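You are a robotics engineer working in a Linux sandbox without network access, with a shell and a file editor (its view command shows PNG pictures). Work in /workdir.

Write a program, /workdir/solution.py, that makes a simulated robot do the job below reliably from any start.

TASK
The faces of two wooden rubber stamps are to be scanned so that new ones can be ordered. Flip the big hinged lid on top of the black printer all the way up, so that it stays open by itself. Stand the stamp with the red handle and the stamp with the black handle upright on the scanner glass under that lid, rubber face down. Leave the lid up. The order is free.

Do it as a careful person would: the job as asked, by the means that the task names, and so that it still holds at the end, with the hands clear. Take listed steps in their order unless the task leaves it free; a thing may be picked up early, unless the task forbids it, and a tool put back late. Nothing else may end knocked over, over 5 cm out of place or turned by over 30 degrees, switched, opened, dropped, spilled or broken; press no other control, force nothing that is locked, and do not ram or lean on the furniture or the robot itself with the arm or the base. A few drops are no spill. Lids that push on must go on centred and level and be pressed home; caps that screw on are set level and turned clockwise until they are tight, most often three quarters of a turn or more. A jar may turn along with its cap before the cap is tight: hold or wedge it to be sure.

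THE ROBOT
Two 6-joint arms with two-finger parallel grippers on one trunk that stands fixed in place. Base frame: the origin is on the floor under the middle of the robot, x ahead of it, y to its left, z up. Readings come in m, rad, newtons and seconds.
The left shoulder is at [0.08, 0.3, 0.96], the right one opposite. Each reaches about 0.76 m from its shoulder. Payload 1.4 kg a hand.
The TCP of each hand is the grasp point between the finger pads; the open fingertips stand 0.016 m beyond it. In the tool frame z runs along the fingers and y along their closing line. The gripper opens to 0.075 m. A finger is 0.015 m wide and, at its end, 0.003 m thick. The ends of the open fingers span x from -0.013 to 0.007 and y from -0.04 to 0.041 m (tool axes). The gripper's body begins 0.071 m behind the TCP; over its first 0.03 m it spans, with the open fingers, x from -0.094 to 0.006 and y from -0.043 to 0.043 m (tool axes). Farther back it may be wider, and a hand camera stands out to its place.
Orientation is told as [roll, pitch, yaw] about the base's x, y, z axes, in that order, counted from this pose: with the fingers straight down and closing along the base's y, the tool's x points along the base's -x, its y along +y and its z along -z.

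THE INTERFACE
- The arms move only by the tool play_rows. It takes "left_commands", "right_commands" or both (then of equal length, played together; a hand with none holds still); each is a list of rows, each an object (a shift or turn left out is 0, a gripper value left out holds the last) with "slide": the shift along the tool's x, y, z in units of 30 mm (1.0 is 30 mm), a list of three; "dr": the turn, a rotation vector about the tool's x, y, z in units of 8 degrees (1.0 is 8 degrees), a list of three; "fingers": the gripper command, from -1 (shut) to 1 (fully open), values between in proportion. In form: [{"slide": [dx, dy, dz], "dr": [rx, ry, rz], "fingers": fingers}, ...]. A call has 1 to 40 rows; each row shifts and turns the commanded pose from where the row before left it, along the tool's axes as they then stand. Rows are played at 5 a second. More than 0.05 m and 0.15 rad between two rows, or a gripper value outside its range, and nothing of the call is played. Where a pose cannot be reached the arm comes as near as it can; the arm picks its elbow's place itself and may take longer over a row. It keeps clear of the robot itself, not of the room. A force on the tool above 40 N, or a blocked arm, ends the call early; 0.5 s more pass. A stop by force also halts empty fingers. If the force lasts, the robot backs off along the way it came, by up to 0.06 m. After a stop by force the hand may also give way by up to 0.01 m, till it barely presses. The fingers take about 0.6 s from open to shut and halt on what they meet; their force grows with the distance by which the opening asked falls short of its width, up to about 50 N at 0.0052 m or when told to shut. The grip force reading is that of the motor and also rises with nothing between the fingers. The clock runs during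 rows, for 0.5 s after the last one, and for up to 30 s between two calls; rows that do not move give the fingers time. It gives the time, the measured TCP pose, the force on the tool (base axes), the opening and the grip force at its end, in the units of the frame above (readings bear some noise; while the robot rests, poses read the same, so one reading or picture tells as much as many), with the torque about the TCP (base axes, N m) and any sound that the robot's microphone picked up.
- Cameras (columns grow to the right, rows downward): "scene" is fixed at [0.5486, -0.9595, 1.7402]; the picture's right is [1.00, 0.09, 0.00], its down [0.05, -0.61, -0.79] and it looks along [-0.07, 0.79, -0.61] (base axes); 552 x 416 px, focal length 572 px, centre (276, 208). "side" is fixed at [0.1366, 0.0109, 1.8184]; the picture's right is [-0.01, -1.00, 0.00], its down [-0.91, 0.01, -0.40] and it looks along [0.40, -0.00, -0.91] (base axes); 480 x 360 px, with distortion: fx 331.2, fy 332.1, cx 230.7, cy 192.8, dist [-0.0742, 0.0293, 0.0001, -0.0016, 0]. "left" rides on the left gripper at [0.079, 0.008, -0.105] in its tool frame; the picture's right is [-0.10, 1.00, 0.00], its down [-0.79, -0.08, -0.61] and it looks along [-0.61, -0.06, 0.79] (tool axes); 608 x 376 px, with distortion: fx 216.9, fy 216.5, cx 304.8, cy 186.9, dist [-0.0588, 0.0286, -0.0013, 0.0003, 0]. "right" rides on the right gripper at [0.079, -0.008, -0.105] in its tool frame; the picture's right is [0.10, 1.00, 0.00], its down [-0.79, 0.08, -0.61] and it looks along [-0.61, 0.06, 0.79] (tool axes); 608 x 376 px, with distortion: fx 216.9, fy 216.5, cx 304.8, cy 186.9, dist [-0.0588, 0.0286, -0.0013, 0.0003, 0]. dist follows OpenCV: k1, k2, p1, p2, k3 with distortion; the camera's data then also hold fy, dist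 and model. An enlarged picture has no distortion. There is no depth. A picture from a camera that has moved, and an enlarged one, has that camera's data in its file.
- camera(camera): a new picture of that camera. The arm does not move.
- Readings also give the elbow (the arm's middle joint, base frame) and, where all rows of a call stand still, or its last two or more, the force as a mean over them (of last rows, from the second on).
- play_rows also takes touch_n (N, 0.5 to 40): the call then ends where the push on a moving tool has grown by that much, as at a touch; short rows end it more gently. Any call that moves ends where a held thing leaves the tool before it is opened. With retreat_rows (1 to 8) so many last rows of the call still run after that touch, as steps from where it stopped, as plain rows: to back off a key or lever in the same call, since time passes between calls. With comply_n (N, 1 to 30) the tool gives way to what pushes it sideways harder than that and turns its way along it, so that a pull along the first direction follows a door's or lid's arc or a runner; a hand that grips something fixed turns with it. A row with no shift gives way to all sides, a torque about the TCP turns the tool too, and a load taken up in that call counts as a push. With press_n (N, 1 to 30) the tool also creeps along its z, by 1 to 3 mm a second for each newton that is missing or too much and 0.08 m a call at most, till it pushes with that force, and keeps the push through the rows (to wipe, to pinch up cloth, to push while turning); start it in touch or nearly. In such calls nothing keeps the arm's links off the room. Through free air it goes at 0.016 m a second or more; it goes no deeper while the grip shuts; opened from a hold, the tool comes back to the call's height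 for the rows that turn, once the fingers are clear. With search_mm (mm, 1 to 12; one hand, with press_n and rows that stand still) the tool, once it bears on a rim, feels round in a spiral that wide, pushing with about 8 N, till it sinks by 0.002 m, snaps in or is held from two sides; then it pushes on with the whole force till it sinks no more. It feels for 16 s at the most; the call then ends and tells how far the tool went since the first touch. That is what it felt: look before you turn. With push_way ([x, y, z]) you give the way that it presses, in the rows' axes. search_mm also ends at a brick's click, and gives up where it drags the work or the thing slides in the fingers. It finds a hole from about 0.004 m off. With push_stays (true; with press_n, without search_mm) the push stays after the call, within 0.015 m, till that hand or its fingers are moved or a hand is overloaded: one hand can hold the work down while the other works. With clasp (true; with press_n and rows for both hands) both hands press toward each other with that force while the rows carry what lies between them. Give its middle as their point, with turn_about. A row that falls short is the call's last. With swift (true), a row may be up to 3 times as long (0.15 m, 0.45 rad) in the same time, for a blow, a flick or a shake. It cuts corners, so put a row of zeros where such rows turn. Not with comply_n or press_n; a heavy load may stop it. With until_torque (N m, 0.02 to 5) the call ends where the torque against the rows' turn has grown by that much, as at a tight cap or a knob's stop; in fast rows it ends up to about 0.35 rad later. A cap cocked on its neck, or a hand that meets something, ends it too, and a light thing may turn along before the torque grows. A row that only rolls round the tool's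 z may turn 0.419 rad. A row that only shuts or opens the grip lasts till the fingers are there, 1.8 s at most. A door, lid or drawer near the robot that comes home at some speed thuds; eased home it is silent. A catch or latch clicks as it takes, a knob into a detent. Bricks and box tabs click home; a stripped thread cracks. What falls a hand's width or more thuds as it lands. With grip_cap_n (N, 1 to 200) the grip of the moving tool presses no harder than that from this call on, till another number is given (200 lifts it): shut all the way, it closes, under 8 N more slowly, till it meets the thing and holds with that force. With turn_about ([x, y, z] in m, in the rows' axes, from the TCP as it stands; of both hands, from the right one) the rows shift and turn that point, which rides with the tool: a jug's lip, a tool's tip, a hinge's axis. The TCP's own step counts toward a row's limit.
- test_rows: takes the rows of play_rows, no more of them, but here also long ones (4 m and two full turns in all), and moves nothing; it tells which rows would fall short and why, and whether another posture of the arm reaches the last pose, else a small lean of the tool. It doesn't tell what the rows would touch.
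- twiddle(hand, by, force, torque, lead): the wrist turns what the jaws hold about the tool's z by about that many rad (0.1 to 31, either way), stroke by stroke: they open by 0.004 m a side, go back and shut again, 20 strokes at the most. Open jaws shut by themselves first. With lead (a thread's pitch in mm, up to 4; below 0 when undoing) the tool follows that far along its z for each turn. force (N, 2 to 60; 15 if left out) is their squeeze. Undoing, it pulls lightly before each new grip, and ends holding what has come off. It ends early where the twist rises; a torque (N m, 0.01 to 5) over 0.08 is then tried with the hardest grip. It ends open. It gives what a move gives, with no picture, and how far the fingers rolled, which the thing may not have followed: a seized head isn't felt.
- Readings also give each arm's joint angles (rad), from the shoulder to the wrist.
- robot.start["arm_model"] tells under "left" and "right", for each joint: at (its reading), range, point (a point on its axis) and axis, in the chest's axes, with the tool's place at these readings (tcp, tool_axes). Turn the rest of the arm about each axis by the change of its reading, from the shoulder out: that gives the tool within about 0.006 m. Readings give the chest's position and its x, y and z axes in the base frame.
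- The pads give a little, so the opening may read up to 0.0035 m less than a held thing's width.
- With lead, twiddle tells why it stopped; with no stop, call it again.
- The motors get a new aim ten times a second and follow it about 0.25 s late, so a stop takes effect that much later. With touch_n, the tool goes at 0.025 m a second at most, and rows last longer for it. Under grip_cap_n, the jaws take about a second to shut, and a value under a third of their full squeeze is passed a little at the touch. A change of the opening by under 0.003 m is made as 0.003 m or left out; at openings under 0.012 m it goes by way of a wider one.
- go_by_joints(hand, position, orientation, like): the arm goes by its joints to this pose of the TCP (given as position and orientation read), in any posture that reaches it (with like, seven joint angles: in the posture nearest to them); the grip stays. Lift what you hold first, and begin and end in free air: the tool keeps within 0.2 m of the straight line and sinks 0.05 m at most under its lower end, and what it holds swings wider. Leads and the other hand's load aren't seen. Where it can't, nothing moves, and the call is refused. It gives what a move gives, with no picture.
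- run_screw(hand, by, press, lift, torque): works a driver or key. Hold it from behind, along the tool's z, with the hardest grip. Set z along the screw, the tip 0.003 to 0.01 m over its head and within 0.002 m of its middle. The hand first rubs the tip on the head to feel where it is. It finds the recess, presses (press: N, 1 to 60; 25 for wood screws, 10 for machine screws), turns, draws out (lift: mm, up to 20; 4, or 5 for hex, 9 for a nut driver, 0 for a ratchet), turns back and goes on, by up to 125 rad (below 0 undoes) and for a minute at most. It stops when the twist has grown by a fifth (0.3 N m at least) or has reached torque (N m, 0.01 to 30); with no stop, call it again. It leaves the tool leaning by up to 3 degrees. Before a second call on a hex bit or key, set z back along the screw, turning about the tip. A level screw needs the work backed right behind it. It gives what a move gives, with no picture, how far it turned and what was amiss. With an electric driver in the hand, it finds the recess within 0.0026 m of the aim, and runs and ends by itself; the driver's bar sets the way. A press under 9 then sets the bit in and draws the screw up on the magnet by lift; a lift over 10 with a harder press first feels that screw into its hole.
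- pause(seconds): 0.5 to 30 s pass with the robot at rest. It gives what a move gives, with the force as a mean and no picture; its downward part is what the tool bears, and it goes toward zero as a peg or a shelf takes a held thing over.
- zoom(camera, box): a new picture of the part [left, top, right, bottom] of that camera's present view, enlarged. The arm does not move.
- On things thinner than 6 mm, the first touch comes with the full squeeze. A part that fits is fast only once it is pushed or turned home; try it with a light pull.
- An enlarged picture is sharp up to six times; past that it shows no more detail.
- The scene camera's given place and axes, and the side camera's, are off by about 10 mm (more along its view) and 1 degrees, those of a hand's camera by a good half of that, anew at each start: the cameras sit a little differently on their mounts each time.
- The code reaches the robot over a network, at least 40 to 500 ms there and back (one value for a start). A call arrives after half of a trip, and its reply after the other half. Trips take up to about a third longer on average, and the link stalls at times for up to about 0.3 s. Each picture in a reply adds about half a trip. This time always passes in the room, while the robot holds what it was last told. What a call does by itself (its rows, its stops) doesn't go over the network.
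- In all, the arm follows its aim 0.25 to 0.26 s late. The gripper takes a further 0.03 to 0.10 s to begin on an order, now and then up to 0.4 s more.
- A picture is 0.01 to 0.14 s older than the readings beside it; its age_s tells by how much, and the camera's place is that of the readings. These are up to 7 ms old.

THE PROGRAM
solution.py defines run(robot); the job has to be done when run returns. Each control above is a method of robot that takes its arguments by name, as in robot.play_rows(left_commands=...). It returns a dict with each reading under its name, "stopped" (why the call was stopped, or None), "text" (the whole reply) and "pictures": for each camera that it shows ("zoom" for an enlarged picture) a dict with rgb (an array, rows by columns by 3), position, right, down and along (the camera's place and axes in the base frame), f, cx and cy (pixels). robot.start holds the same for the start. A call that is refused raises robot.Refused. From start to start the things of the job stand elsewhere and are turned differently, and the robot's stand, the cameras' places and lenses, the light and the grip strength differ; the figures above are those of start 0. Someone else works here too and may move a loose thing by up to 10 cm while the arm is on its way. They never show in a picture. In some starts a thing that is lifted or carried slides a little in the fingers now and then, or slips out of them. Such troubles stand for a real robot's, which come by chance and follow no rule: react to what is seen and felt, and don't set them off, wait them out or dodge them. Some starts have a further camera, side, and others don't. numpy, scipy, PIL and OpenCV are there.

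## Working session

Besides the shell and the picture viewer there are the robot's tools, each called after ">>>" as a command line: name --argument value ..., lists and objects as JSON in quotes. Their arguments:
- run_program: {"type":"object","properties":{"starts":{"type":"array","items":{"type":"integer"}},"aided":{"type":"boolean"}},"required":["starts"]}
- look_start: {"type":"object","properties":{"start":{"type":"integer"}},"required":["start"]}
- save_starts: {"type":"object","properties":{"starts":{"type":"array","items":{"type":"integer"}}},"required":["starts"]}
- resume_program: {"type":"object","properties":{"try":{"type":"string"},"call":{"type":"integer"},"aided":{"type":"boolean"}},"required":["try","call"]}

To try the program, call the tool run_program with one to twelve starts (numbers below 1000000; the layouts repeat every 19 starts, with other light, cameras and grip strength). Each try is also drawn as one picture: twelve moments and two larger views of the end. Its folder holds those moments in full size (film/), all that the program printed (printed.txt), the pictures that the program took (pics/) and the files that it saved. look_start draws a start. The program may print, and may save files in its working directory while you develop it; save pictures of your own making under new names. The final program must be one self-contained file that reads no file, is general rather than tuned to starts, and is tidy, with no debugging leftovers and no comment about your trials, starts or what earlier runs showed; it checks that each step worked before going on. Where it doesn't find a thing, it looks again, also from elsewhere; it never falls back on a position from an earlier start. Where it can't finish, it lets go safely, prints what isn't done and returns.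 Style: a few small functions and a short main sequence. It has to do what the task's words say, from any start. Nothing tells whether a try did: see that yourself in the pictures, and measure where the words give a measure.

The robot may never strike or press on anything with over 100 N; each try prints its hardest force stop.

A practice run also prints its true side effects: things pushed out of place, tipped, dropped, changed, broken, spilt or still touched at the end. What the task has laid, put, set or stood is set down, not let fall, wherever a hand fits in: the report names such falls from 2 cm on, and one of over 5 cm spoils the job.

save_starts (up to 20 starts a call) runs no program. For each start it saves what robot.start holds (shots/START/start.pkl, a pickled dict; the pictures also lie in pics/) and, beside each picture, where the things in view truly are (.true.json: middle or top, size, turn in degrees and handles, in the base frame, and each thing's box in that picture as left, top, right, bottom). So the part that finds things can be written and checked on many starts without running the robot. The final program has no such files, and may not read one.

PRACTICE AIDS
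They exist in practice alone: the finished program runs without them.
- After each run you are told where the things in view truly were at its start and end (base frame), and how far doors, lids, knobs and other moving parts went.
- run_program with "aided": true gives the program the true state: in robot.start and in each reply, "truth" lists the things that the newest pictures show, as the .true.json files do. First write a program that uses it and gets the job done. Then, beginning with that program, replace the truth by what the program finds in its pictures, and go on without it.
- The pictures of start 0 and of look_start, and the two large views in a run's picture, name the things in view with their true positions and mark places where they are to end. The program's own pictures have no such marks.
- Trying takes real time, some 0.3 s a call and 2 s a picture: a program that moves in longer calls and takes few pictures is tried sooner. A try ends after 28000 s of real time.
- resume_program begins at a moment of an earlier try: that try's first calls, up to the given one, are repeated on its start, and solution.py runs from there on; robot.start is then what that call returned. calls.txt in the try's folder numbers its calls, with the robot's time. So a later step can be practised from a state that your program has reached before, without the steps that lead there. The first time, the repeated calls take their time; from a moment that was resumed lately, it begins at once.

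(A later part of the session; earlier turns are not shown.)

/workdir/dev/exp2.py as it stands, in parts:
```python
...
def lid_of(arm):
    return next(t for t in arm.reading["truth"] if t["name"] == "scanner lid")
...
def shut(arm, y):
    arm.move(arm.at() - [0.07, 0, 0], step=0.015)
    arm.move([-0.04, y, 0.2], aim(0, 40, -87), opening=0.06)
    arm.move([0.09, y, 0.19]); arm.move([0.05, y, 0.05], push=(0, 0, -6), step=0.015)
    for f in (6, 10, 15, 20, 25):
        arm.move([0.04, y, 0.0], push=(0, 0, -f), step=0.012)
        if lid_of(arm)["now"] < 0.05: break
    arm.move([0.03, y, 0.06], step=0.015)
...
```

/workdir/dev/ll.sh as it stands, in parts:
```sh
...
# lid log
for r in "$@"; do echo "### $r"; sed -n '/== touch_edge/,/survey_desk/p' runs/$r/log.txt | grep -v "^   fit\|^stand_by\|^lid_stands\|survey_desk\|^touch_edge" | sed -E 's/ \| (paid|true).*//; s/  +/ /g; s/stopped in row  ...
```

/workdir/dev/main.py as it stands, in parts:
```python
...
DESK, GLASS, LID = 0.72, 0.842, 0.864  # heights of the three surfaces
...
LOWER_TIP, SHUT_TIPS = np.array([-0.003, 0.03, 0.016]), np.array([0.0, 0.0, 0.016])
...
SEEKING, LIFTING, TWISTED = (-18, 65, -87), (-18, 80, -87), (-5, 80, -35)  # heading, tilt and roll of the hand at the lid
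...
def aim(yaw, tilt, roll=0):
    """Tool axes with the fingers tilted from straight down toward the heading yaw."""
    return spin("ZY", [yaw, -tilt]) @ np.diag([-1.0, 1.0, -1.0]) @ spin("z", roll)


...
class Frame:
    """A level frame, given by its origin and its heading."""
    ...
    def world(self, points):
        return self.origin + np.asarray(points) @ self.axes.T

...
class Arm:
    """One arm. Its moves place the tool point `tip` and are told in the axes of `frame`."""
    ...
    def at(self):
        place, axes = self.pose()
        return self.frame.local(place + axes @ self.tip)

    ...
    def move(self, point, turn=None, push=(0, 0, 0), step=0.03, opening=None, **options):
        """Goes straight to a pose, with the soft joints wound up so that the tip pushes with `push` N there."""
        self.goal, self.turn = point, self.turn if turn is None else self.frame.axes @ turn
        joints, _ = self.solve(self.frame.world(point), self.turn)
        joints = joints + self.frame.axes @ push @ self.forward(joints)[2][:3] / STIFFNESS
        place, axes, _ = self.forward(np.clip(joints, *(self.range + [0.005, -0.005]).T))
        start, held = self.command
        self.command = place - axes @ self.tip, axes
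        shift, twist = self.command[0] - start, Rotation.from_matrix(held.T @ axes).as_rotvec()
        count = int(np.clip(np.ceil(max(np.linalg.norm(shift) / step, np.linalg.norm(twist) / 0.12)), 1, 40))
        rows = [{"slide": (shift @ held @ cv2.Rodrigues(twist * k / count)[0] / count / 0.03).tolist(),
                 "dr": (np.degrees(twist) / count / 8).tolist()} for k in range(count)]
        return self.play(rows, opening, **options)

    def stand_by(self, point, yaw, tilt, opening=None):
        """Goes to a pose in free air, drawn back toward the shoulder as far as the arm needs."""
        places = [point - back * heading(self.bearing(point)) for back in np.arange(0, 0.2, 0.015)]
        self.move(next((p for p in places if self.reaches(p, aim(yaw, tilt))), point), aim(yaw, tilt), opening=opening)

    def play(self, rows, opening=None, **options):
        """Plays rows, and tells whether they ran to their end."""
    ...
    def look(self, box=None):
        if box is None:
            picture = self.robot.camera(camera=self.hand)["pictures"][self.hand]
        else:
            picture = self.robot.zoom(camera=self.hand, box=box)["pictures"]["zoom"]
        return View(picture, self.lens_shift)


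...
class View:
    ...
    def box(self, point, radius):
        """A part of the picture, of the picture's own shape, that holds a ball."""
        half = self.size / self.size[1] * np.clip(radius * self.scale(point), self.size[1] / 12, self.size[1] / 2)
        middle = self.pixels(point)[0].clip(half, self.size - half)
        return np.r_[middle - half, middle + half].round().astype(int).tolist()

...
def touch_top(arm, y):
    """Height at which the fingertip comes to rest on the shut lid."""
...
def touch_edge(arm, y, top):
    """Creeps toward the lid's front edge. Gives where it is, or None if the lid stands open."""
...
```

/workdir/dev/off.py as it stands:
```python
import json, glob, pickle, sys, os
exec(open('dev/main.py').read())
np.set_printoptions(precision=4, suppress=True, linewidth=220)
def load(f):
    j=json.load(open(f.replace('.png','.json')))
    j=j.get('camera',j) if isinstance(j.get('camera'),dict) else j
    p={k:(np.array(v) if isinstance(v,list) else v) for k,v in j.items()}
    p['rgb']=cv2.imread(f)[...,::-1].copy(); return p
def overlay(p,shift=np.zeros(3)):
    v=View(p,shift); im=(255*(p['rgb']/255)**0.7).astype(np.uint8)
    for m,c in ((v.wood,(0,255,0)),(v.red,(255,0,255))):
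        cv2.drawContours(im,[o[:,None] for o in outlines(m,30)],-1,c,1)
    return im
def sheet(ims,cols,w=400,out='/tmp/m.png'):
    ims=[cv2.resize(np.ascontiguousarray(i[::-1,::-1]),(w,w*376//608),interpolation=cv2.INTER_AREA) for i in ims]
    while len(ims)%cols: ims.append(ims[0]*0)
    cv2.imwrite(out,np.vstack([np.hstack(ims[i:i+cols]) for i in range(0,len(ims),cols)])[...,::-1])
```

```bash
cd /workdir && sed -n '/== raise_lid/,$p' runs/042_start2500/log.txt | sed -E 's/ \| (paid|true).*//; s/  +/ /g; s/stopped in row ([0-9]+) \(right hand\): /STOP\1 /; s/piv \[([0-9.]+),[^]]*\]/\1/' | grep "^open_lid\|^touch_edge:51[45]\|^touch_edge.*-0.0[34][0-9]* -0.0" | cut -c1-150 | head -30; cat dev/exp2.py; cat dev/exp3.py
```

```text
open_lid:600 t119 [ 0.1883 -0.0843 0.1617] e [ -0.2 -0.1 -12.4] [-0. 1. 0.] F [10. 2. -4.] w 0.0 el84 lid -0.0 0.79
open_lid:602 t121 [-0.0622 -0.0672 0.1021] e [ -1.5 -1.5 -10.8] [-1. 1. 0.] F [-2. -2. -2.] w 0.0 el114 lid -0.0 0.79
touch_edge:514 t123 [-0.0567 -0.0779 0.0189] e [-2.2 2.1 0.9] [ 0. -1. 0.] F [1. 1. 2.] w 0.0592 el124 lid -0.0 0.79
touch_edge:515 t124 [-0.0487 -0.0786 -0.0195] e [-3.2 1.4 1.4] [ 0. -1. 0.] F [-2. -0. 3.] w 0.0592 el124 lid -0.0 0.79
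touch_edge:517 t126 [-0.0397 -0.079 -0.0204] e [-4.2 1. 0.5] [ 0. -1. 0.] F [-4. -1. 0.] w 0.0592 el123 lid -0.0 0.79
touch_edge:517 t127 [-0.0357 -0.0794 -0.0199] e [-4.3 0.4 1. ] [ 0. -1. 0.] F [-3. -1. 1.] w 0.0592 el122 lid -0.0 0.79
touch_edge:517 t128 [-0.0316 -0.0786 -0.0198] e [-4.3 1.3 1.1] [ 0. -1. 0.] F [-4. -1. 1.] w 0.0592 el121 lid -0.0 0.79
open_lid:600 t212 [ 0.1833 -0.0965 0.1576] e [ -2.3 -0.5 -13.5] [-0. 1. 0.] F [ 8. 2. -3.] w 0.0 el87 lid -0.0 0.79
open_lid:602 t214 [-0.0652 -0.0808 0.1026] e [ -4.5 -0.6 -10.4] [-0. 1. 1.] F [ 2. -0. -3.] w 0.0 el116 lid -0.0 0.79
touch_edge:514 t216 [-0.0576 -0.0493 0.0199] e [-2.6 0.8 1.9] [ 0. -0. 1.] F [ 0. -0. 3.] w 0.0605 el120 lid -0.0 0.79
touch_edge:515 t218 [-0.0524 -0.0477 -0.0187] e [-6.7 2. 2.3] [ 0. -0. 0.] F [-1. 2. 2.] w 0.0605 el120 lid -0.0 0.79
touch_edge:517 t219 [-0.0447 -0.0503 -0.0228] e [-8.6 -0.5 -1.7] [-0. 0. 0.] F [-4. -2. 2.] w 0.0605 el119 lid -0.0 0.79
open_lid:600 t224 [-0.1092 -0.0483 -0.0666] e [-5. 0.3 -6. ] [-0. 0. 1.] F [ 2. 1. -3.] w 0.0605 el132 lid -0.0 0.79
open_lid:602 t226 [-0.0671 -0.0501 0.1034] e [-6.8 0. -9.6] [-0. 0. 0.] F [ 0. 0. -4.] w 0.0605 el112 lid -0.0 0.79
touch_edge:514 t228 [-0.0605 -0.0896 0.0194] e [-5.7 0.3 1.4] [ 0. -0. 0.] F [-0. 1. 2.] w 0.0605 el127 lid -0.0 0.79
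touch_edge:515 t229 [-0.0527 -0.0895 -0.0214] e [-6.8 0.3 -0.4] [ 0. -0. 0.] F [-3. -1. 2.] w 0.0605 el127 lid -0.0 0.79
touch_edge:517 t231 [-0.0432 -0.0904 -0.0228] e [-7.3 -0.6 -1.8] [ 0. -0. 0.] F [-4. -3. 3.] w 0.0605 el125 lid -0.0 0.79
open_lid:600 t236 [-0.1087 -0.0901 -0.0673] e [-5.8 -1.3 -6. ] [-0. 1. 1.] F [ 4. 0. -4.] w 0.0605 el138 lid -0.0 0.79
open_lid:602 t238 [-0.0659 -0.09 0.1017] e [ -5.6 0.2 -11.3] [-0. 1. 0.] F [ 0. -0. -4.] w 0.0605 el118 lid -0.0 0.79
touch_edge:514 t240 [-0.0619 -0.0417 0.014 ] e [-6.3 -1.6 -4. ] [-0. 1. 1.] F [-2. -2. 2.] w 0.0605 el119 lid -0.0 0.79
touch_edge:515 t241 [-0.0536 -0.0396 -0.0237] e [-7.5 0.3 -2.6] [-0. 0. 0.] F [-4. -3. 3.] w 0.0605 el119 lid -0.0 0.79
touch_edge:517 t243 [-0.0434 -0.0392 -0.0222] e [-7.5 0.6 -1.1] [ 0. -0. 0.] F [-3. -2. 2.] w 0.0605 el116 lid -0.0 0.79
open_lid:600 t247 [-0.1065 -0.0393 -0.0695] e [-3.7 -0.5 -8.7] [-0. 1. 1.] F [ 3. 2. -4.] w 0.0605 el129 lid -0.0 0.79
open_lid:602 t249 [-0.0668 -0.0408 0.1034] e [-6.4 -0.6 -9.6] [-1. 0. 0.] F [-1. 1. -4.] w 0.0605 el110 lid -0.0 0.79
open_lid:606 t253 [ 0.3793 -0.3217 0.9957] e [-0.7 -1.7 -4.2] [-0. -0. 0.] F [ 1. 2. -2.] w 0.0605 el117 lid -0.0 0.79

np.set_printoptions(precision=1, suppress=True, linewidth=200)
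def lid_of(arm):
    return next(t for t in arm.reading["truth"] if t["name"] == "scanner lid")
def watched(arm, *a, **k):
    play = arm.play
    arm.play = lambda rows, *x, **y: play(rows + [{"slide": [0, 0, 0.002 * s]} for s in (1, -1, 1, -1)], *x, **y)
    ok = arm.move(*a, **k); arm.play = play
    return ok
def shut(arm, y):
    arm.move(arm.at() - [0.07, 0, 0], step=0.015)
    arm.move([-0.04, y, 0.2], aim(0, 40, -87), opening=0.06)
    arm.move([0.09, y, 0.19]); arm.move([0.05, y, 0.05], push=(0, 0, -6), step=0.015)
    for f in (6, 10, 15, 20, 25):
        arm.move([0.04, y, 0.0], push=(0, 0, -f), step=0.012)
        if lid_of(arm)["now"] < 0.05: break
    arm.move([0.03, y, 0.06], step=0.015)
def seat(arm, y, pose, top, edge):
    arm.move([-0.04, y, top + 0.025], aim(*pose), opening=0.06); arm.move([-0.04, y, top - 0.014], step=0.015)
    arm.move([edge - 0.016, y, top - 0.014], step=0.015)
    for x in np.arange(edge - 0.008, 0.045, 0.004):
        arm.move([x, y, top - 0.014], step=0.003)
        if x - arm.at()[0] > 0.0052: break
    edge = arm.at()[0]
    arm.move([edge + 0.005, y, top - 0.055], step=0.004)
    arm.move(arm.at(), push=(8, 0, -2), step=0.004)
    return edge
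def plain(arm, y, pose, fwd=0.4, first=9):
    z0 = arm.at()[2]
    for lift in np.r_[3, 6, np.arange(first, 30, 1.5)]:
        x, _, z = arm.at()
        ok = watched(arm, [x, y, z], push=(max(6, fwd * lift), 0, lift), step=0.008)
        if not ok or arm.at()[2] > z0 + 0.015: return lift
def trial(arm, y, name, pose, method, top, edge):
    edge = seat(arm, y, pose, top, edge); s = arm.at()
    out = method(arm, y, pose)
    print(name, pose, "seat", 1000 * (s - [edge, y, top]), "lift", out, "lid", lid_of(arm)["now"], "at", 1000 * arm.at()[::2], (arm.reading["stopped"] or "")[16:150])
    if lid_of(arm)["now"] > 0.9: shut(arm, y)
    else: arm.move([-0.04, y, arm.at()[2]], step=0.012)
    return edge
def run(robot):
    arm = Arm(robot, "right")
    piv = lid_of(arm)["pivot"]
    arm.move([0.42, -0.2, 0.97], aim(0, 50, -45), opening=0.06)
    arm.frame, arm.tip = Frame([piv[0] - 0.255 + 0.008, piv[1] + 0.032, LID], 0), LOWER_TIP
    y = np.interp(arm.frame.origin[0], [0.49, 0.59], [-0.04, -0.085])
    top, edge = touch_top(arm, y), -0.018
    for name, pose, method in TRIALS:
        trial(arm, y, name, pose, method, top, edge)

def run(robot):
    arm = Arm(robot, "right")
    piv = lid_of(arm)["pivot"]
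    arm.move([0.42, -0.2, 0.97], aim(0, 50, -45), opening=0.06)
    arm.frame, arm.tip = Frame([piv[0] - 0.255 + 0.006, piv[1] + 0.032, LID], 0), LOWER_TIP
    middle = np.interp(arm.frame.origin[0], [0.49, 0.59], [-0.04, -0.085])
    top = touch_top(arm, middle)
    for y, yaw in (middle, 0), (middle - 0.015, 3), (middle + 0.015, -3):
        arm.frame = Frame(arm.frame.origin, yaw)
        edge = touch_edge(arm, y, top)
        out, play = [], arm.play
        def spy(*a, **k):
            ok = play(*a, **k); p = 1000 * (arm.at() - [edge, y, top])
            out.append(f"{lid_of(arm)['now']}({p[0]:.0f},{p[2]:.0f})" + ("" if ok else "STOP")); return ok
        arm.play = spy; ok = prise_lid(arm, y, top, edge); arm.play = play
        print(ok, " ".join(out))
        shut(arm, y)
```

```bash
cd /workdir && cat > /tmp/t19.py <<'E'
exec(open('dev/off.py').read())
import re
r='runs/042_start2008'
T=open(r+'/log.txt').read()
N=lambda s:np.array(re.findall(r'-?\d+\.?\d*(?:e-?\d+)?',s),float)
shift=N(re.search(r'== calibrate_camera (.*)',T)[1])/1000
ims=[]
for n in ('145_zoom','176_zoom','185_left','186_zoom','189_left','190_zoom','192_left','193_zoom','214_zoom'):
    p=load(f'{r}/pics/{n}.png'); ims.append(overlay(p,shift))
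sheet(ims,3,w=480)
E
python3 /tmp/t19.py
```

```text
(no output)
```

View /tmp/m.png

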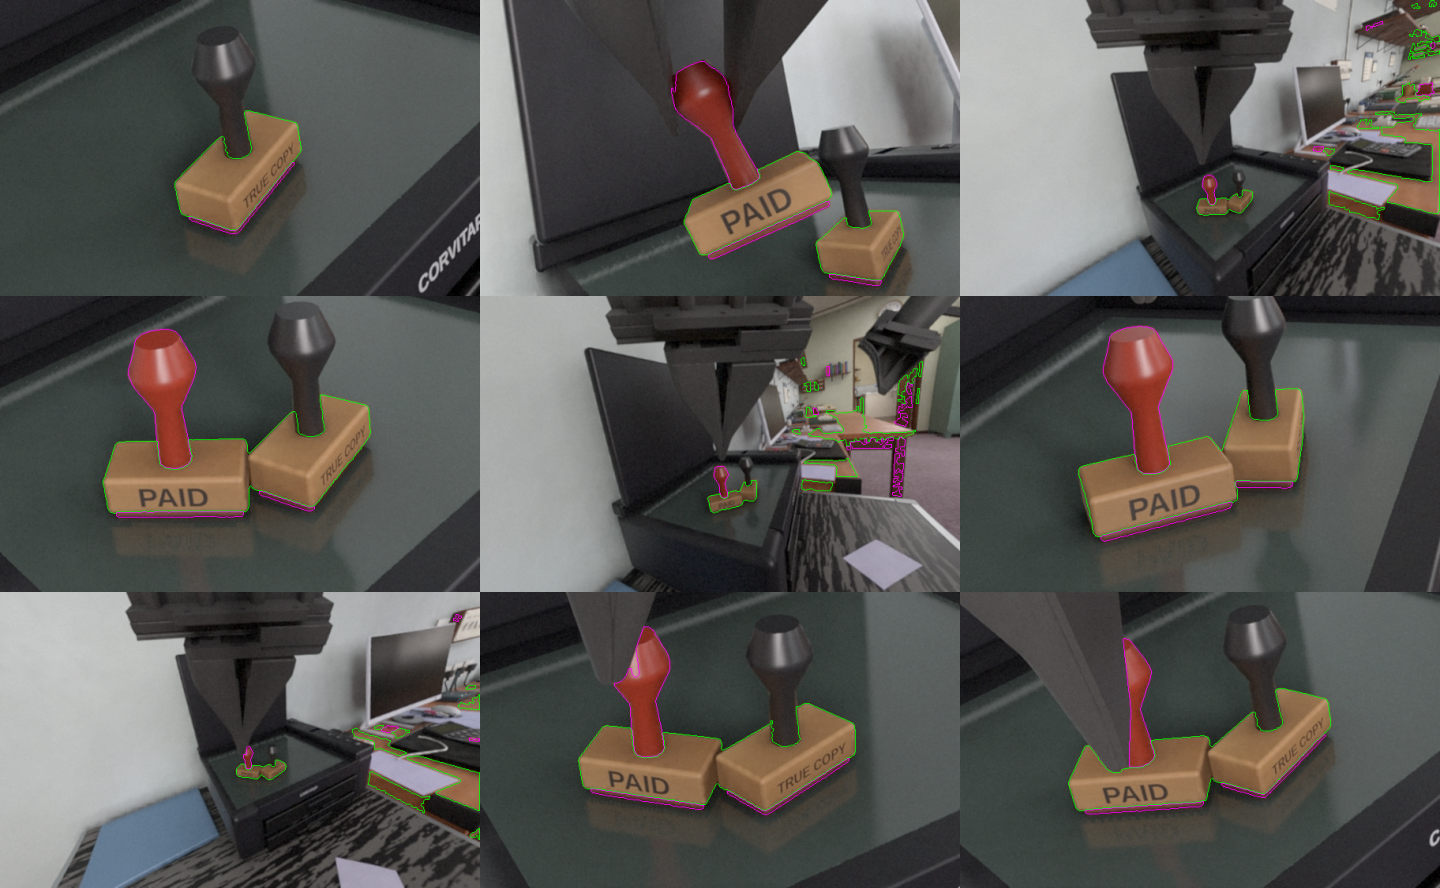

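```bash
cd /workdir && cat > /tmp/t20.py <<'E'
import glob,re
for r in sorted(glob.glob('runs/0[234]*')):
    try: L=open(r+'/log.txt').read().splitlines()
    except: continue
    out=[];last=None
    for l in L:
        if l.startswith('set_down') and (last is None or not last.startswith('set_down')):
            t=[float(x) for x in re.findall(r' t(\d+\.?\d*)',l.split('el',1)[-1])]
            w=re.search(r' w (\S+)',l)[1]
            if t: out.append(f"{max(t):.0f}/{1000*float(w):.1f}")
        last=l
    if out: print(r[5:].replace('_start',':'),' '.join(out),end=' ; ')
E
python3 /tmp/t20.py; echo; head -c 600 runs/042_start2500/calls.txt; grep "^carry\|^close_in" runs/042_start2008/log.txt | tail -8 | sed -E 's/  +/ /g; s/lid 88[^|]*\|//' | cut -c1-230
cat > dev/exp4.py <<'E'

np.set_printoptions(precision=1, suppress=True, linewidth=200)
def run(robot):
    arm, eye = Arm(robot, "right"), Arm(robot, "left")
    piv = next(t for t in robot.start["truth"] if t["name"] == "scanner lid")["pivot"]
    def drift(name):
        out = []
        for d in (0.02, -0.02):
            arm.move([-0.1 + d, -0.06 + d, 0.1 + d], aim(*SEEKING)); arm.move([-0.1, -0.06, 0.1], step=0.01)
            out.append(arm.at() - arm.goal)
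        print(name, 1000 * np.mean(out, 0))
    arm.move([0.42, -0.2, 0.97], aim(0, 50, -45), opening=0.06)
    arm.frame, arm.tip = Frame([0.5465, -0.0749, LID], 4.6), LOWER_TIP
    drift("first")
    y = -0.065
    top = touch_top(arm, y)
    edge = touch_edge(arm, y, top)
    eye.move([0.47, 0.12, 0.98], aim(-80, 70), opening=0.075)
    eye.move([0.5, 0.0, 0.93], aim(-85, 80))
    def shot(name):
        v = eye.look(); p = arm.frame.world(arm.at()); p[2] = 0.845; p[0] = piv[0] - 0.255
        eye.look(v.box(p, 0.02)); print(name, 1000 * arm.at())
    shot("edge")
    arm.move([edge + 0.005, y, top - 0.055], step=0.004); shot("down")
    arm.move(arm.at(), push=(8, 0, -2), step=0.004); shot("seat")
    for pose, push in (LIFTING, (10, 0, 2)), ((-14, 80, -70), (10, 0, 3)), (TWISTED, (10, 0, 3)):
        x, _, z = arm.at()
        arm.move([x, y, z], aim(*pose), push=push, step=0.008); shot(str(pose))
    arm.move(arm.at() - [0.06, 0, 0], step=0.012)
    drift("after prise")
    for k in range(5):
        for pose, push in (LIFTING, (10, 0, 2)), (TWISTED, (10, 0, 3)), (TWISTED, (8, 0, 9)):
            arm.move([-0.1, y, 0.05], aim(*pose), push=push, step=0.008)
    drift("after free twists")
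    for x in np.arange(-0.12, -0.06, 0.002): arm.move([x, y, 0.1], step=0.001)
    drift("after small steps")
E
cat dev/main.py dev/exp4.py > solution.py
```

```text
020:0 223/22.7 ; 020:2 105/22.8 167/22.8 ; 021:0 124/22.5 172/22.3 ; 021:1 113/22.8 154/23.1 ; 021:12 124/22.6 204/22.0 ; 021:3 128/23.0 174/22.4 ; 021:36 96/22.7 154/22.7 ; 025:36 2/22.4 1/22.2 ; 025:40 14/22.2 8/22.9 ; 025:42 6/22.5 9/22.5 ; 025:43 3/23.1 3/22.7 ; 025:44 2/22.6 2/22.4 ; 025:45 2/22.5 1/22.7 ; 025:46 10/22.9 91/23.0 ; 025:47 3/22.2 5/21.5 ; 026:46 7/22.9 7/22.7 ; 026:48 2/22.8 5/23.2 ; 026:49 3/22.5 4/22.5 ; 026:50 4/22.3 ; 026:51 3/22.1 6/22.4 ; 026:53 1/23.1 0/22.9 ; 028:50 1/22.9 2/22.8 ; 028:57 2/23.5 1/23.2 ; 028:58 1/23.0 2/23.0 ; 028:59 7/22.9 6/22.9 ; 028:60 1/23.3 1/22.9 ; 028:61 7/23.0 7/23.2 ; 028:62 1/23.2 3/23.0 ; 028:63 1/23.5 0/23.3 ; 028:64 2/22.8 1/22.8 ; 028:65 7/23.2 6/22.9 ; 028:66 0/22.8 5/23.0 ; 028:67 6/23.0 2/23.0 ; 030:57 110/23.2 ; 030:58 91/23.1 ; 030:62 1/23.0 ; 030:69 11/22.2 ; 030:72 91/23.0 ; 030:75 91/22.9 ; 032:2000 3/23.1 7/23.1 ; 032:2008 1/22.9 5/22.7 ; 041:2000 3/23.2 4/23.2 ; 041:2007 1/22.9 1/22.9 ; 041:2008 1/22.8 1/23.0 ; 041:62 3/23.4 4/23.0 ; 041:69 3/23.4 5/22.8 ; 041:75 5/22.9 4/22.9 ; 042:2008 0/22.7 16/21.8 ; 042:2501 9/22.6 3/22.8 ; 042:2502 6/22.6 6/22.2 ; 042:2503 1/22.9 4/22.8 ; 042:75 6/23.1 3/22.9 ; 
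1 2.7 s play_rows
2 2.8 s camera
3 5.0 s play_rows
4 5.2 s camera
5 8.1 s play_rows
6 8.2 s camera
7 8.6 s zoom
8 11.9 s play_rows
9 14.6 s play_rows
10 16.5 s play_rows
11 20.0 s play_rows
12 21.5 s play_rows
13 23.7 s play_rows
14 25.0 s play_rows
15 26.5 s play_rows
16 27.6 s play_rows
17 28.7 s play_rows
18 29.8 s play_rows
19 30.9 s play_rows
20 32.0 s play_rows
21 33.0 s play_rows
22 34.1 s play_rows
23 35.2 s play_rows
24 36.3 s play_rows
25 39.2 s play_rows
26 42.5 s play_rows
27 43.8 s play_rows
28 46.1 s play_rows
29 47.2 s play_rows
30 49.5 s play_rows
31 51.8 s play_rows
32 52.8 s close_in:675 t231 [0.3817 0.1304 0.8097] e [ 1.3 0.6 -0.4] [-0. -0. 0.] F [ 2. -2. -4.] w 0.046 el159  paid [0.402, 0.121, 0.754] y-138 t0 | true [0.618, -0.098, 0.876] y-77 t0
close_in:676 t233 [0.3962 0.1226 0.7805] e [-1.5 2.8 0.4] [-0. 0. 0.] F [-2. 0. 4.] w 0.046 el154  paid [0.402, 0.121, 0.754] y-138 t0 | true [0.618, -0.098, 0.876] y-77 t0
carry:693 t236 [0.3969 0.1217 0.7809] e [-0.8 1.9 0.8] [-0. 0. 0.] F [-2. 0. 0.] w 0.0301 el154  paid [0.402, 0.121, 0.754] y-138 t0 | true [0.618, -0.098, 0.876] y-77 t0
carry:694 t238 [0.3969 0.1215 0.7809] e [-0.8 1.7 0.8] [-0. 0. 0.] F [-1. 1. 0.] w 0.023 el154  paid [0.403, 0.122, 0.755] y-138 t2 | true [0.618, -0.098, 0.876] y-77 t0
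carry:702 t240 [0.3969 0.1226 0.809 ] e [-0. 1.1 -1.9] [0. 0. 0.] F [ 1. -2. -4.] w 0.0228 el154  paid [0.401, 0.12, 0.777] y-135 t9 | true [0.618, -0.098, 0.876] y-77 t0
carry:702 t243 [0.3772 0.1337 0.9377] e [-2. 2.9 -8.2] [0. 1. 0.] F [-1. 0. -4.] w 0.0226 el147  paid [0.379, 0.132, 0.906] y-135 t9 | true [0.618, -0.098, 0.876] y-77 t0
carry:702 t247 [0.5534 0.0169 0.9467] e [-2.1 3.5 0.8] [-0. -0. -0.] F [-6. 5. -1.] w 0.0218 el96  paid [0.555, 0.014, 0.917] y-131 t16 | true [0.618, -0.098, 0.876] y-77 t0
carry:702 t249 [ 0.6184 -0.0204 0.9445] e [-2. 3.7 3.6] [-0. -0. -0.] F [-7. 4. -1.] w 0.0218 el69  paid [0.619, -0.025, 0.914] y-131 t16 | true [0.618, -0.098, 0.876] y-77 t0
```

>>> run_program --starts '[2500]' --aided true

```text
start 2500: the program ran to its end; ended at 140 s after 97 calls; force stops 0; side effects: printer lid was not taken as far as it goes; picture: runs/043_start2500/film.png
truly, at the start (base frame, m): scanner lid middle [0.664, -0.07, 0.855], turned to -0.0 degrees (shut 0.0, open 88.0); paid stamp middle [0.436, 0.152, 0.754], turned 44.0 degrees; scanner glass top [0.663, -0.07, 0.842], turned -90.0 degrees; true copy stamp middle [0.389, 0.297, 0.754], turned 48.0 degrees; printer power key middle [0.561, -0.254, 0.864], slid to -0.0 (shut 0.0, open 0.002); printer copy key middle [0.587, -0.254, 0.864], slid to -0.0 (shut 0.0, open 0.002); printer test page key middle [0.613, -0.254, 0.864], slid to -0.0 (shut 0.0, open 0.002); handwritten note middle [0.545, -0.404, 0.75], its own corners [[0.452, -0.452, 0.75], [0.626, -0.471, 0.75], [0.638, -0.356, 0.75], [0.464, -0.338, 0.75]], 100% lying open; printer head cleaning key middle [0.639, -0.254, 0.864], slid to -0.0 (shut 0.0, open 0.002); printer output flap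 middle [0.535, -0.102, 0.787], turned to 0.0 degrees (shut 0.0, open 88.0); paper slip middle [0.424, -0.095, 0.72], its own corners [[0.415, -0.145, 0.72], [0.474, -0.08, 0.72], [0.434, -0.044, 0.72], [0.375, -0.109, 0.72]], 100% lying open; usb lead middle [0.544, -0.543, 0.768]; power strip switch middle [0.667, -0.431, 0.783], turned to 12.0 degrees (shut -12.0, open 12.0); paper cassette middle [0.609, -0.102, 0.734], slid to 0.0 (shut 0.0, open 0.165); wad of copy paper middle [0.623, -0.102, 0.733], turned -90.0 degrees; printer plug middle [0.711, -0.421, 0.784], turned 12.0 degrees
truly, at the end (base frame, m): scanner lid middle [0.664, -0.07, 0.855], turned to -0.0 degrees (shut 0.0, open 88.0); paid stamp middle [0.436, 0.152, 0.754], turned 44.0 degrees; scanner glass top [0.663, -0.07, 0.842], turned -90.0 degrees; true copy stamp middle [0.389, 0.297, 0.754], turned 48.0 degrees; printer output flap middle [0.536, -0.102, 0.787], turned to 0.0 degrees (shut 0.0, open 88.0); printer power key middle [0.561, -0.254, 0.864], slid to -0.0 (shut 0.0, open 0.002); paper cassette middle [0.609, -0.102, 0.734], slid to 0.0 (shut 0.0, open 0.165); printer copy key middle [0.587, -0.254, 0.864], slid to -0.0 (shut 0.0, open 0.002); paper slip middle [0.424, -0.095, 0.72], its own corners [[0.415, -0.145, 0.72], [0.474, -0.08, 0.72], [0.434, -0.044, 0.72], [0.375, -0.109, 0.72]], 100% lying open; wad of copy paper middle [0.623, -0.102, 0.733], turned -90.0 degrees; printer test page key middle [0.613, -0.254, 0.864], slid to -0.0 (shut 0.0, open 0.002); printer middle [0.681, -0.102, 0.794], turned -90.0 degrees; printer head cleaning key middle [0.639, -0.254, 0.864], slid to -0.0 (shut 0.0, open 0.002); document folder middle [0.72, 0.24, 0.726], turned 3.0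 degrees; ink port flap middle [0.791, -0.252, 0.871], turned to -0.0 degrees (shut 0.0, open 100.0); handwritten note middle [0.545, -0.404, 0.75], its own corners [[0.452, -0.452, 0.75], [0.626, -0.471, 0.75], [0.638, -0.356, 0.75], [0.464, -0.338, 0.75]], 100% lying open
truly, parts that move: scanner lid turns from 0 (shut) to 88 (open) degrees: -0 at the start, -0 to 0.6 on the way, -0 at the end; printer power key slides from 0 (shut) to 2 (open) mm: -0 at the start, -0 to -0 on the way, -0 at the end; printer copy key slides from 0 (shut) to 2 (open) mm: -0 at the start, -0 to -0 on the way, -0 at the end; printer test page key slides from 0 (shut) to 2 (open) mm: -0 at the start, -0 to -0 on the way, -0 at the end; printer head cleaning key slides from 0 (shut) to 2 (open) mm: -0 at the start, -0 to -0 on the way, -0 at the end; printer output flap turns from 0 (shut) to 88 (open) degrees: 0 at the start, 0 to 0 on the way, 0 at the end; power strip switch turns from -12 (shut) to 12 (open) degrees: 12 at the start, 12 to 12 on the way, 12 at the end; paper cassette slides from 0 (shut) to 165 (open) mm: 0 at the start, 0 to 0 on the way, 0 at the end
first [-0.1 -0.8 -0.7]
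edge [ -6.  -65.3 -19.6]
down [ -3.2 -64.4 -30.3]
seat [ -3.  -63.9 -28.9]
(-18, 80, -87) [ -0.7 -62.2 -28.9]
(-14, 80, -70) [ -0.6 -63.1 -28.2]
(-5, 80, -35) [ -1.9 -61.6 -31.5]
after prise [0.2 0.1 0. ]
after free twists [ 0.4 -0.8  0.6]
after small steps [ 2.2 -1.4  1.4]
```

```bash
cd /workdir && cat > /tmp/t21.py <<'E'
exec(open('dev/off.py').read())
ims=[]
for f in sorted(glob.glob(sys.argv[1]+'/pics/*_zoom.png')):
    p=load(f); ims.append((255*(p['rgb']/255)**0.5).astype(np.uint8))
sheet(ims,3,w=520)
E
python3 /tmp/t21.py runs/043_start2500
```

```text
(no output)
```

View /tmp/m.png

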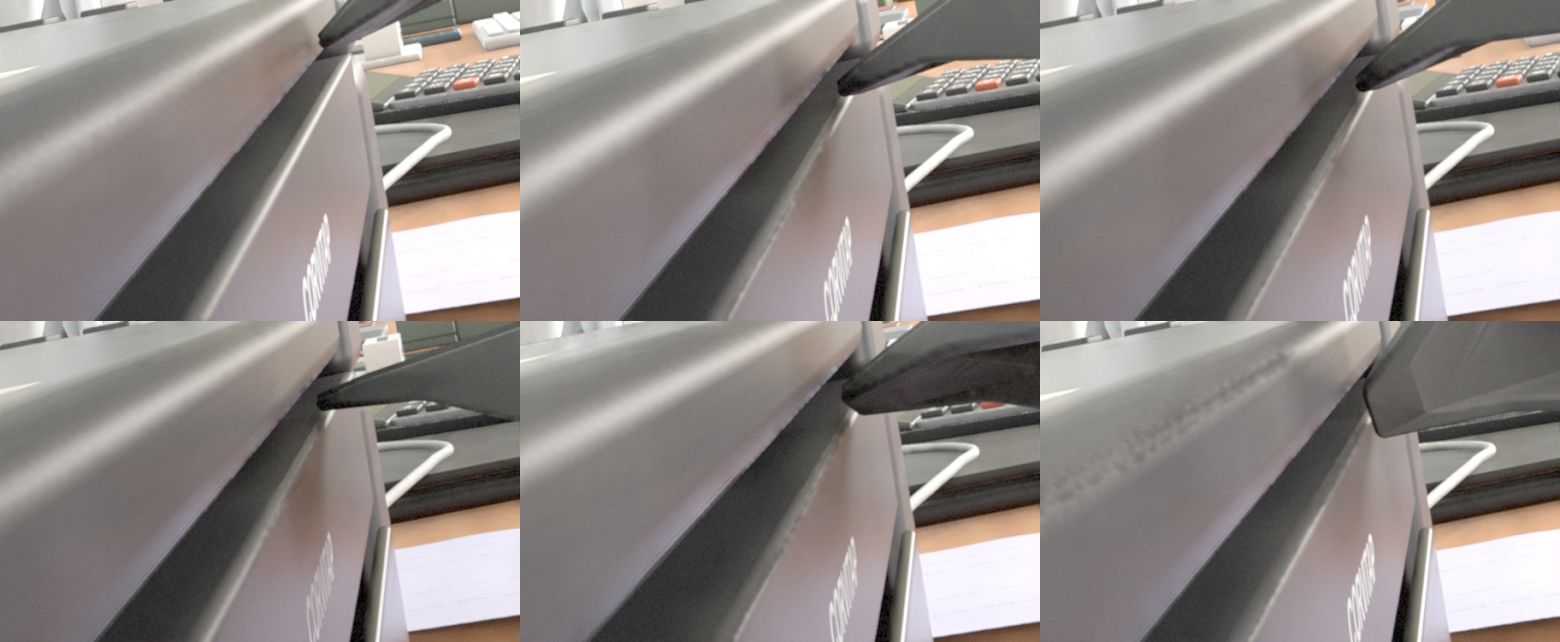

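```bash
cd /workdir && python3 - <<'E'
s=open('dev/main.py').read()
old=s[s.index("        start, held = self.command\n"):s.index("    def stand_by(")]
new='''        return self.play(self.rows_to(place - axes @ self.tip, axes, step), opening, **options)

    def rows_to(self, place, axes, step):
        """Rows that take the command to a pose. They are rounded, and each makes up for the rounding before it."""
        here, held = self.command
        count = max(np.linalg.norm(place - here) / step, Rotation.from_matrix(held.T @ axes).magnitude() / 0.12)
        rows = []
        for left in range(int(np.clip(np.ceil(count), 1, 40)), 0, -1):
            slide = ((place - here) @ held / left / 0.03).round(2)
            twist = (Rotation.from_matrix(held.T @ axes).as_rotvec(degrees=True) / left / 8).round(2)
            here, held = here + held @ slide * 0.03, held @ Rotation.from_rotvec(8 * twist, degrees=True).as_matrix()
            rows.append({"slide": slide.tolist(), "dr": twist.tolist()})
        self.command = here, held
        return rows

'''
s=s.replace(old,new)
open('dev/main.py','w').write(s)
E
cat > dev/exp5.py <<'E'

def steps(arm, y, top, edge, seq):
    arm.move([edge + 0.005, y, top - 0.055], step=0.004)
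    if arm.at()[2] < top - 0.033: return "missed"
    arm.move(arm.at(), push=(8, 0, -2), step=0.004)
    out = []
    for pose, push in seq:
        x, _, z = arm.at()
        ok = arm.move([x, y, z], aim(*pose), push=push, step=0.008); p = 1000 * (arm.at() - [edge, y, top])
        out.append(f"{lid_of(arm)['now']}({p[0]:.0f},{p[2]:.0f})" + ("" if ok else "STOP"))
    return " ".join(out)
def run(robot):
    arm = Arm(robot, "right")
    piv = lid_of(arm)["pivot"]
    arm.move([0.42, -0.2, 0.97], aim(0, 50, -45), opening=0.06)
    arm.frame, arm.tip = Frame([piv[0] - 0.255 + 0.008, piv[1] + 0.032, LID], 0), LOWER_TIP
    def drift(name):
        out = []
        for d in (0.02, -0.02):
            arm.move([-0.1 + d, -0.06 + d, 0.1 + d], aim(*SEEKING)); arm.move([-0.1, -0.06, 0.1], step=0.01)
            out.append(arm.at() - arm.goal)
        print(name, 1000 * np.mean(out, 0))
    if DRIFT:
        drift("first")
        for x in np.arange(-0.12, -0.06, 0.002): arm.move([x, -0.06, 0.1], step=0.001)
        drift("after small steps")
    y = np.interp(arm.frame.origin[0], [0.49, 0.59], [-0.04, -0.085])
    top = touch_top(arm, y)
    for name, seq in SEQS.items():
        for yaw in YAWS:
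            arm.frame = Frame([piv[0] - 0.255 + 0.008 + (y * np.sin(np.radians(yaw))), piv[1] + 0.032, LID], yaw)
            edge = touch_edge(arm, y, top)
            print(name, yaw, steps(arm, y, top, edge, seq) if edge is not None else "no edge")
            if lid_of(arm)["now"] > 0.3: shut(arm, y)
            else: arm.move([-0.05, y, arm.at()[2]], step=0.012)
            piv = lid_of(arm)["pivot"]
    if DRIFT: drift("last")
E
cat > /tmp/cfg.py <<'E'
DRIFT, YAWS = True, (-5, 0, 5)
SEQS = {
 "now": [(LIFTING, (10, 0, 2)), (TWISTED, (10, 0, 3))],
 "square88": [(LIFTING, (10, 0, 0)), ((0, 88, -90), (11, 0, 0)), ((0, 88, -65), (11, 0, 0)), ((0, 88, -40), (11, 0, 0))],
 "square80": [(LIFTING, (10, 0, 0)), ((4, 80, -90), (11, 0, 0)), ((8, 80, -65), (11, 0, 0)), ((14, 80, -40), (11, 0, 0))],
}
E
cat dev/main.py dev/exp2.py dev/exp5.py /tmp/cfg.py > solution.py; python3 -c "import solution"
```

```text
(no output)
```

>>> run_program --starts '[2500,2008]' --aided true

```text
start 2500: the program ran to its end; ended at 449 s after 285 calls; force stops 0; side effects: printer lid was not taken as far as it goes; picture: runs/044_start2500/film.png
truly, at the start (base frame, m): scanner lid middle [0.664, -0.07, 0.855], turned to -0.0 degrees (shut 0.0, open 88.0); paid stamp middle [0.436, 0.152, 0.754], turned 44.0 degrees; scanner glass top [0.663, -0.07, 0.842], turned -90.0 degrees; true copy stamp middle [0.389, 0.297, 0.754], turned 48.0 degrees; printer power key middle [0.561, -0.254, 0.864], slid to -0.0 (shut 0.0, open 0.002); printer copy key middle [0.587, -0.254, 0.864], slid to -0.0 (shut 0.0, open 0.002); printer test page key middle [0.613, -0.254, 0.864], slid to -0.0 (shut 0.0, open 0.002); handwritten note middle [0.545, -0.404, 0.75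], its own corners [[0.452, -0.452, 0.75], [0.626, -0.471, 0.75], [0.638, -0.356, 0.75], [0.464, -0.338, 0.75]], 100% lying open; printer head cleaning key middle [0.639, -0.254, 0.864], slid to -0.0 (shut 0.0, open 0.002); printer output flap middle [0.535, -0.102, 0.787], turned to 0.0 degrees (shut 0.0, open 88.0); paper slip middle [0.424, -0.095, 0.72], its own corners [[0.415, -0.145, 0.72], [0.474, -0.08, 0.72], [0.434, -0.044, 0.72], [0.375, -0.109, 0.72]], 100% lying open; usb lead middle [0.544, -0.543, 0.768]; power strip switch middle [0.667, -0.431, 0.783], turned to 12.0 degrees (shut -12.0, open 12.0); paper cassette middle [0.609, -0.102, 0.734], slid to 0.0 (shut 0.0, open 0.165); wad of copy paper middle [0.623, -0.102, 0.733], turned -90.0 degrees; printer plug middle [0.711, -0.421, 0.784], turned 12.0 degrees
truly, at the end (base frame, m): scanner lid middle [0.672, -0.07, 0.855], turned to -0.0 degrees (shut 0.0, open 88.0); paid stamp middle [0.436, 0.152, 0.754], turned 44.0 degrees; scanner glass top [0.671, -0.07, 0.842], turned -90.0 degrees; true copy stamp middle [0.389, 0.297, 0.754], turned 48.0 degrees; printer power key middle [0.57, -0.255, 0.864], slid to -0.0 (shut 0.0, open 0.002); printer copy key middle [0.596, -0.255, 0.864], slid to -0.0 (shut 0.0, open 0.002); printer output flap middle [0.544, -0.103, 0.787], turned to 0.0 degrees (shut 0.0, open 88.0); printer test page key middle [0.622, -0.254, 0.864], slid to -0.0 (shut 0.0, open 0.002); printer head cleaning key middle [0.648, -0.254, 0.864], slid to -0.0 (shut 0.0, open 0.002); paper slip middle [0.424, -0.095, 0.72], its own corners [[0.415, -0.145, 0.72], [0.474, -0.08, 0.72], [0.434, -0.044, 0.72], [0.375, -0.109, 0.72]], 100% lying open; paper cassette middle [0.618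, -0.102, 0.734], slid to 0.0 (shut 0.0, open 0.165); wad of copy paper middle [0.631, -0.102, 0.733], turned -90.0 degrees; printer middle [0.689, -0.102, 0.794], turned -90.0 degrees; document folder middle [0.72, 0.24, 0.726], turned 3.0 degrees; handwritten note middle [0.545, -0.404, 0.75], its own corners [[0.452, -0.452, 0.75], [0.626, -0.471, 0.75], [0.638, -0.356, 0.75], [0.464, -0.338, 0.75]], 100% lying open; ink port flap middle [0.8, -0.252, 0.871], turned to -0.0 degrees (shut 0.0, open 100.0)
truly, parts that move: scanner lid turns from 0 (shut) to 88 (open) degrees: -0 at the start, -0 to 3.4 on the way, -0 at the end; printer power key slides from 0 (shut) to 2 (open) mm: -0 at the start, -0 to -0 on the way, -0 at the end; printer copy key slides from 0 (shut) to 2 (open) mm: -0 at the start, -0 to -0 on the way, -0 at the end; printer test page key slides from 0 (shut) to 2 (open) mm: -0 at the start, -0 to -0 on the way, -0 at the end; printer head cleaning key slides from 0 (shut) to 2 (open) mm: -0 at the start, -0 to -0 on the way, -0 at the end; printer output flap turns from 0 (shut) to 88 (open) degrees: 0 at the start, 0 to 0 on the way, 0 at the end; power strip switch turns from -12 (shut) to 12 (open) degrees: 12 at the start, 12 to 12 on the way, 12 at the end; paper cassette slides from 0 (shut) to 165 (open) mm: 0 at the start, 0 to 0 on the way, 0 at the end
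first [ 0.3 -0.9 -1.4]
after small steps [-0.1 -0.5 -1.8]
now -5 0.1(6,-21) 0.0(5,-27)
now 0 0.1(6,-21) 0.8(4,-25)
now 5 0.1(5,-22) -0.0(4,-26)
square88 -5 0.1(6,-21) 0.0(10,-24) 1.2(10,-22) 3.4(16,-20)
square88 0 0.1(6,-22) 0.0(10,-25) 1.1(10,-23) 2.6(13,-22)
square88 5 0.1(5,-23) 0.0(10,-26) 1.1(10,-24) 2.9(15,-22)
square80 -5 0.0(6,-21) 0.0(9,-24) 1.2(10,-23) 2.4(11,-20)
square80 0 0.1(6,-23) 0.0(10,-25) 1.1(9,-24) 2.4(13,-20)
square80 5 0.1(6,-23) 0.0(10,-26) 1.1(10,-24) 2.5(11,-20)
last [ 0.1  0.5 -0.3]

start 2008: the program ran to its end; ended at 519 s after 282 calls; force stops 0; side effects: printer lid was not taken as far as it goes; picture: runs/044_start2008/film.png
truly, at the start (base frame, m): scanner lid middle [0.664, -0.12, 0.855], turned to -0.0 degrees (shut 0.0, open 88.0); paid stamp middle [0.402, 0.121, 0.754], turned -138.0 degrees; scanner glass top [0.663, -0.12, 0.842], turned -90.0 degrees; true copy stamp middle [0.499, 0.304, 0.754], turned -42.0 degrees; printer power key middle [0.561, -0.304, 0.864], slid to -0.0 (shut 0.0, open 0.002); printer copy key middle [0.587, -0.304, 0.864], slid to -0.0 (shut 0.0, open 0.002); printer output flap middle [0.535, -0.152, 0.787], turned to 0.0 degrees (shut 0.0, open 88.0); paper slip middle [0.424, -0.145, 0.72], its own corners [[0.415, -0.195, 0.72], [0.474, -0.13, 0.72], [0.434, -0.094, 0.72], [0.375, -0.159, 0.72]], 100% lying open; handwritten note middle [0.545, -0.454, 0.75], its own corners [[0.452, -0.502, 0.75], [0.626, -0.521, 0.75], [0.638, -0.406, 0.75], [0.464, -0.388, 0.75]], 100% lying open; paper cassette middle [0.609, -0.152, 0.734], slid to 0.0 (shut 0.0, open 0.165); wad of copy paper middle [0.623, -0.152, 0.733], turned -90.0 degrees; power strip switch middle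 [0.667, -0.481, 0.783], turned to 12.0 degrees (shut -12.0, open 12.0); usb lead middle [0.544, -0.593, 0.768]; printer middle [0.681, -0.152, 0.794], turned -90.0 degrees; printer cord middle [0.73, -0.388, 0.763]; printer plug middle [0.711, -0.471, 0.784], turned 12.0 degrees
truly, at the end (base frame, m): scanner lid middle [0.672, -0.12, 0.855], turned to -0.0 degrees (shut 0.0, open 88.0); paid stamp middle [0.402, 0.121, 0.754], turned -138.0 degrees; scanner glass top [0.671, -0.121, 0.842], turned -89.0 degrees; true copy stamp middle [0.499, 0.304, 0.754], turned -42.0 degrees; printer power key middle [0.571, -0.306, 0.864], slid to -0.0 (shut 0.0, open 0.002); printer copy key middle [0.597, -0.306, 0.864], slid to -0.0 (shut 0.0, open 0.002); printer output flap middle [0.544, -0.154, 0.787], turned to 0.0 degrees (shut 0.0, open 88.0); printer test page key middle [0.623, -0.305, 0.864], slid to -0.0 (shut 0.0, open 0.002); printer head cleaning key middle [0.649, -0.305, 0.864], slid to -0.0 (shut 0.0, open 0.002); paper slip middle [0.424, -0.145, 0.72], its own corners [[0.415, -0.195, 0.72], [0.474, -0.13, 0.72], [0.434, -0.094, 0.72], [0.375, -0.159, 0.72]], 100% lying open; paper cassette middle [0.617, -0.154, 0.734], slid to 0.0 (shut 0.0, open 0.165); wad of copy paper middle [0.631, -0.153, 0.733], turned -89.0 degrees; printer middle [0.689, -0.153, 0.794], turned -89.0 degrees; document folder middle [0.72, 0.19, 0.726], turned 3.0 degrees; handwritten note middle [0.545, -0.454, 0.75], its own corners [[0.452, -0.502, 0.75], [0.626, -0.52, 0.75], [0.638, -0.406, 0.75], [0.464, -0.388, 0.75]], 100% lying open; ink port flap middle [0.801, -0.302, 0.871], turned to -0.0 degrees (shut 0.0, open 100.0)
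truly, parts that move: scanner lid turns from 0 (shut) to 88 (open) degrees: -0 at the start, -0 to 4.6 on the way, -0 at the end; printer power key slides from 0 (shut) to 2 (open) mm: -0 at the start, -0 to -0 on the way, -0 at the end; printer copy key slides from 0 (shut) to 2 (open) mm: -0 at the start, -0 to -0 on the way, -0 at the end; printer output flap turns from 0 (shut) to 88 (open) degrees: 0 at the start, 0 to 0 on the way, 0 at the end; paper cassette slides from 0 (shut) to 165 (open) mm: 0 at the start, 0 to 0 on the way, 0 at the end; power strip switch turns from -12 (shut) to 12 (open) degrees: 12 at the start, 12 to 12 on the way, 12 at the end; ink port flap turns from 0 (shut) to 100 (open) degrees: -0 at the start, -0 to -0 on the way, -0 at the end; printer test page key slides from 0 (shut) to 2 (open) mm: -0 at the start, -0 to -0 on the way, -0 at the end
first [-0.6 -0.5 -1.4]
after small steps [ 0.5  0.7 -1.5]
now -5 -0.0(6,-19) 1.2(10,-12)
now 0 -0.0(5,-18) 2.7(4,-10)
now 5 0.0(6,-17) 2.2(4,-8)
square88 -5 -0.0(5,-19) 0.1(7,-16) 2.7(15,-9) 4.5(17,-8)
square88 0 -0.0(6,-18) 0.1(8,-16) 2.7(14,-9) 3.7(14,-8)
square88 5 -0.0(5,-18) 0.2(9,-16) 2.7(16,-10) 4.6(18,-7)
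square80 -5 -0.0(6,-19) 0.1(9,-16) 2.6(15,-10) 4.0(14,-8)
square80 0 -0.0(5,-19) 0.1(9,-16) 2.7(15,-9) 4.0(15,-8)
square80 5 -0.0(5,-18) 0.2(9,-15) 2.7(15,-9) 4.1(14,-7)
last [ 0.   0.4 -0.5]
```

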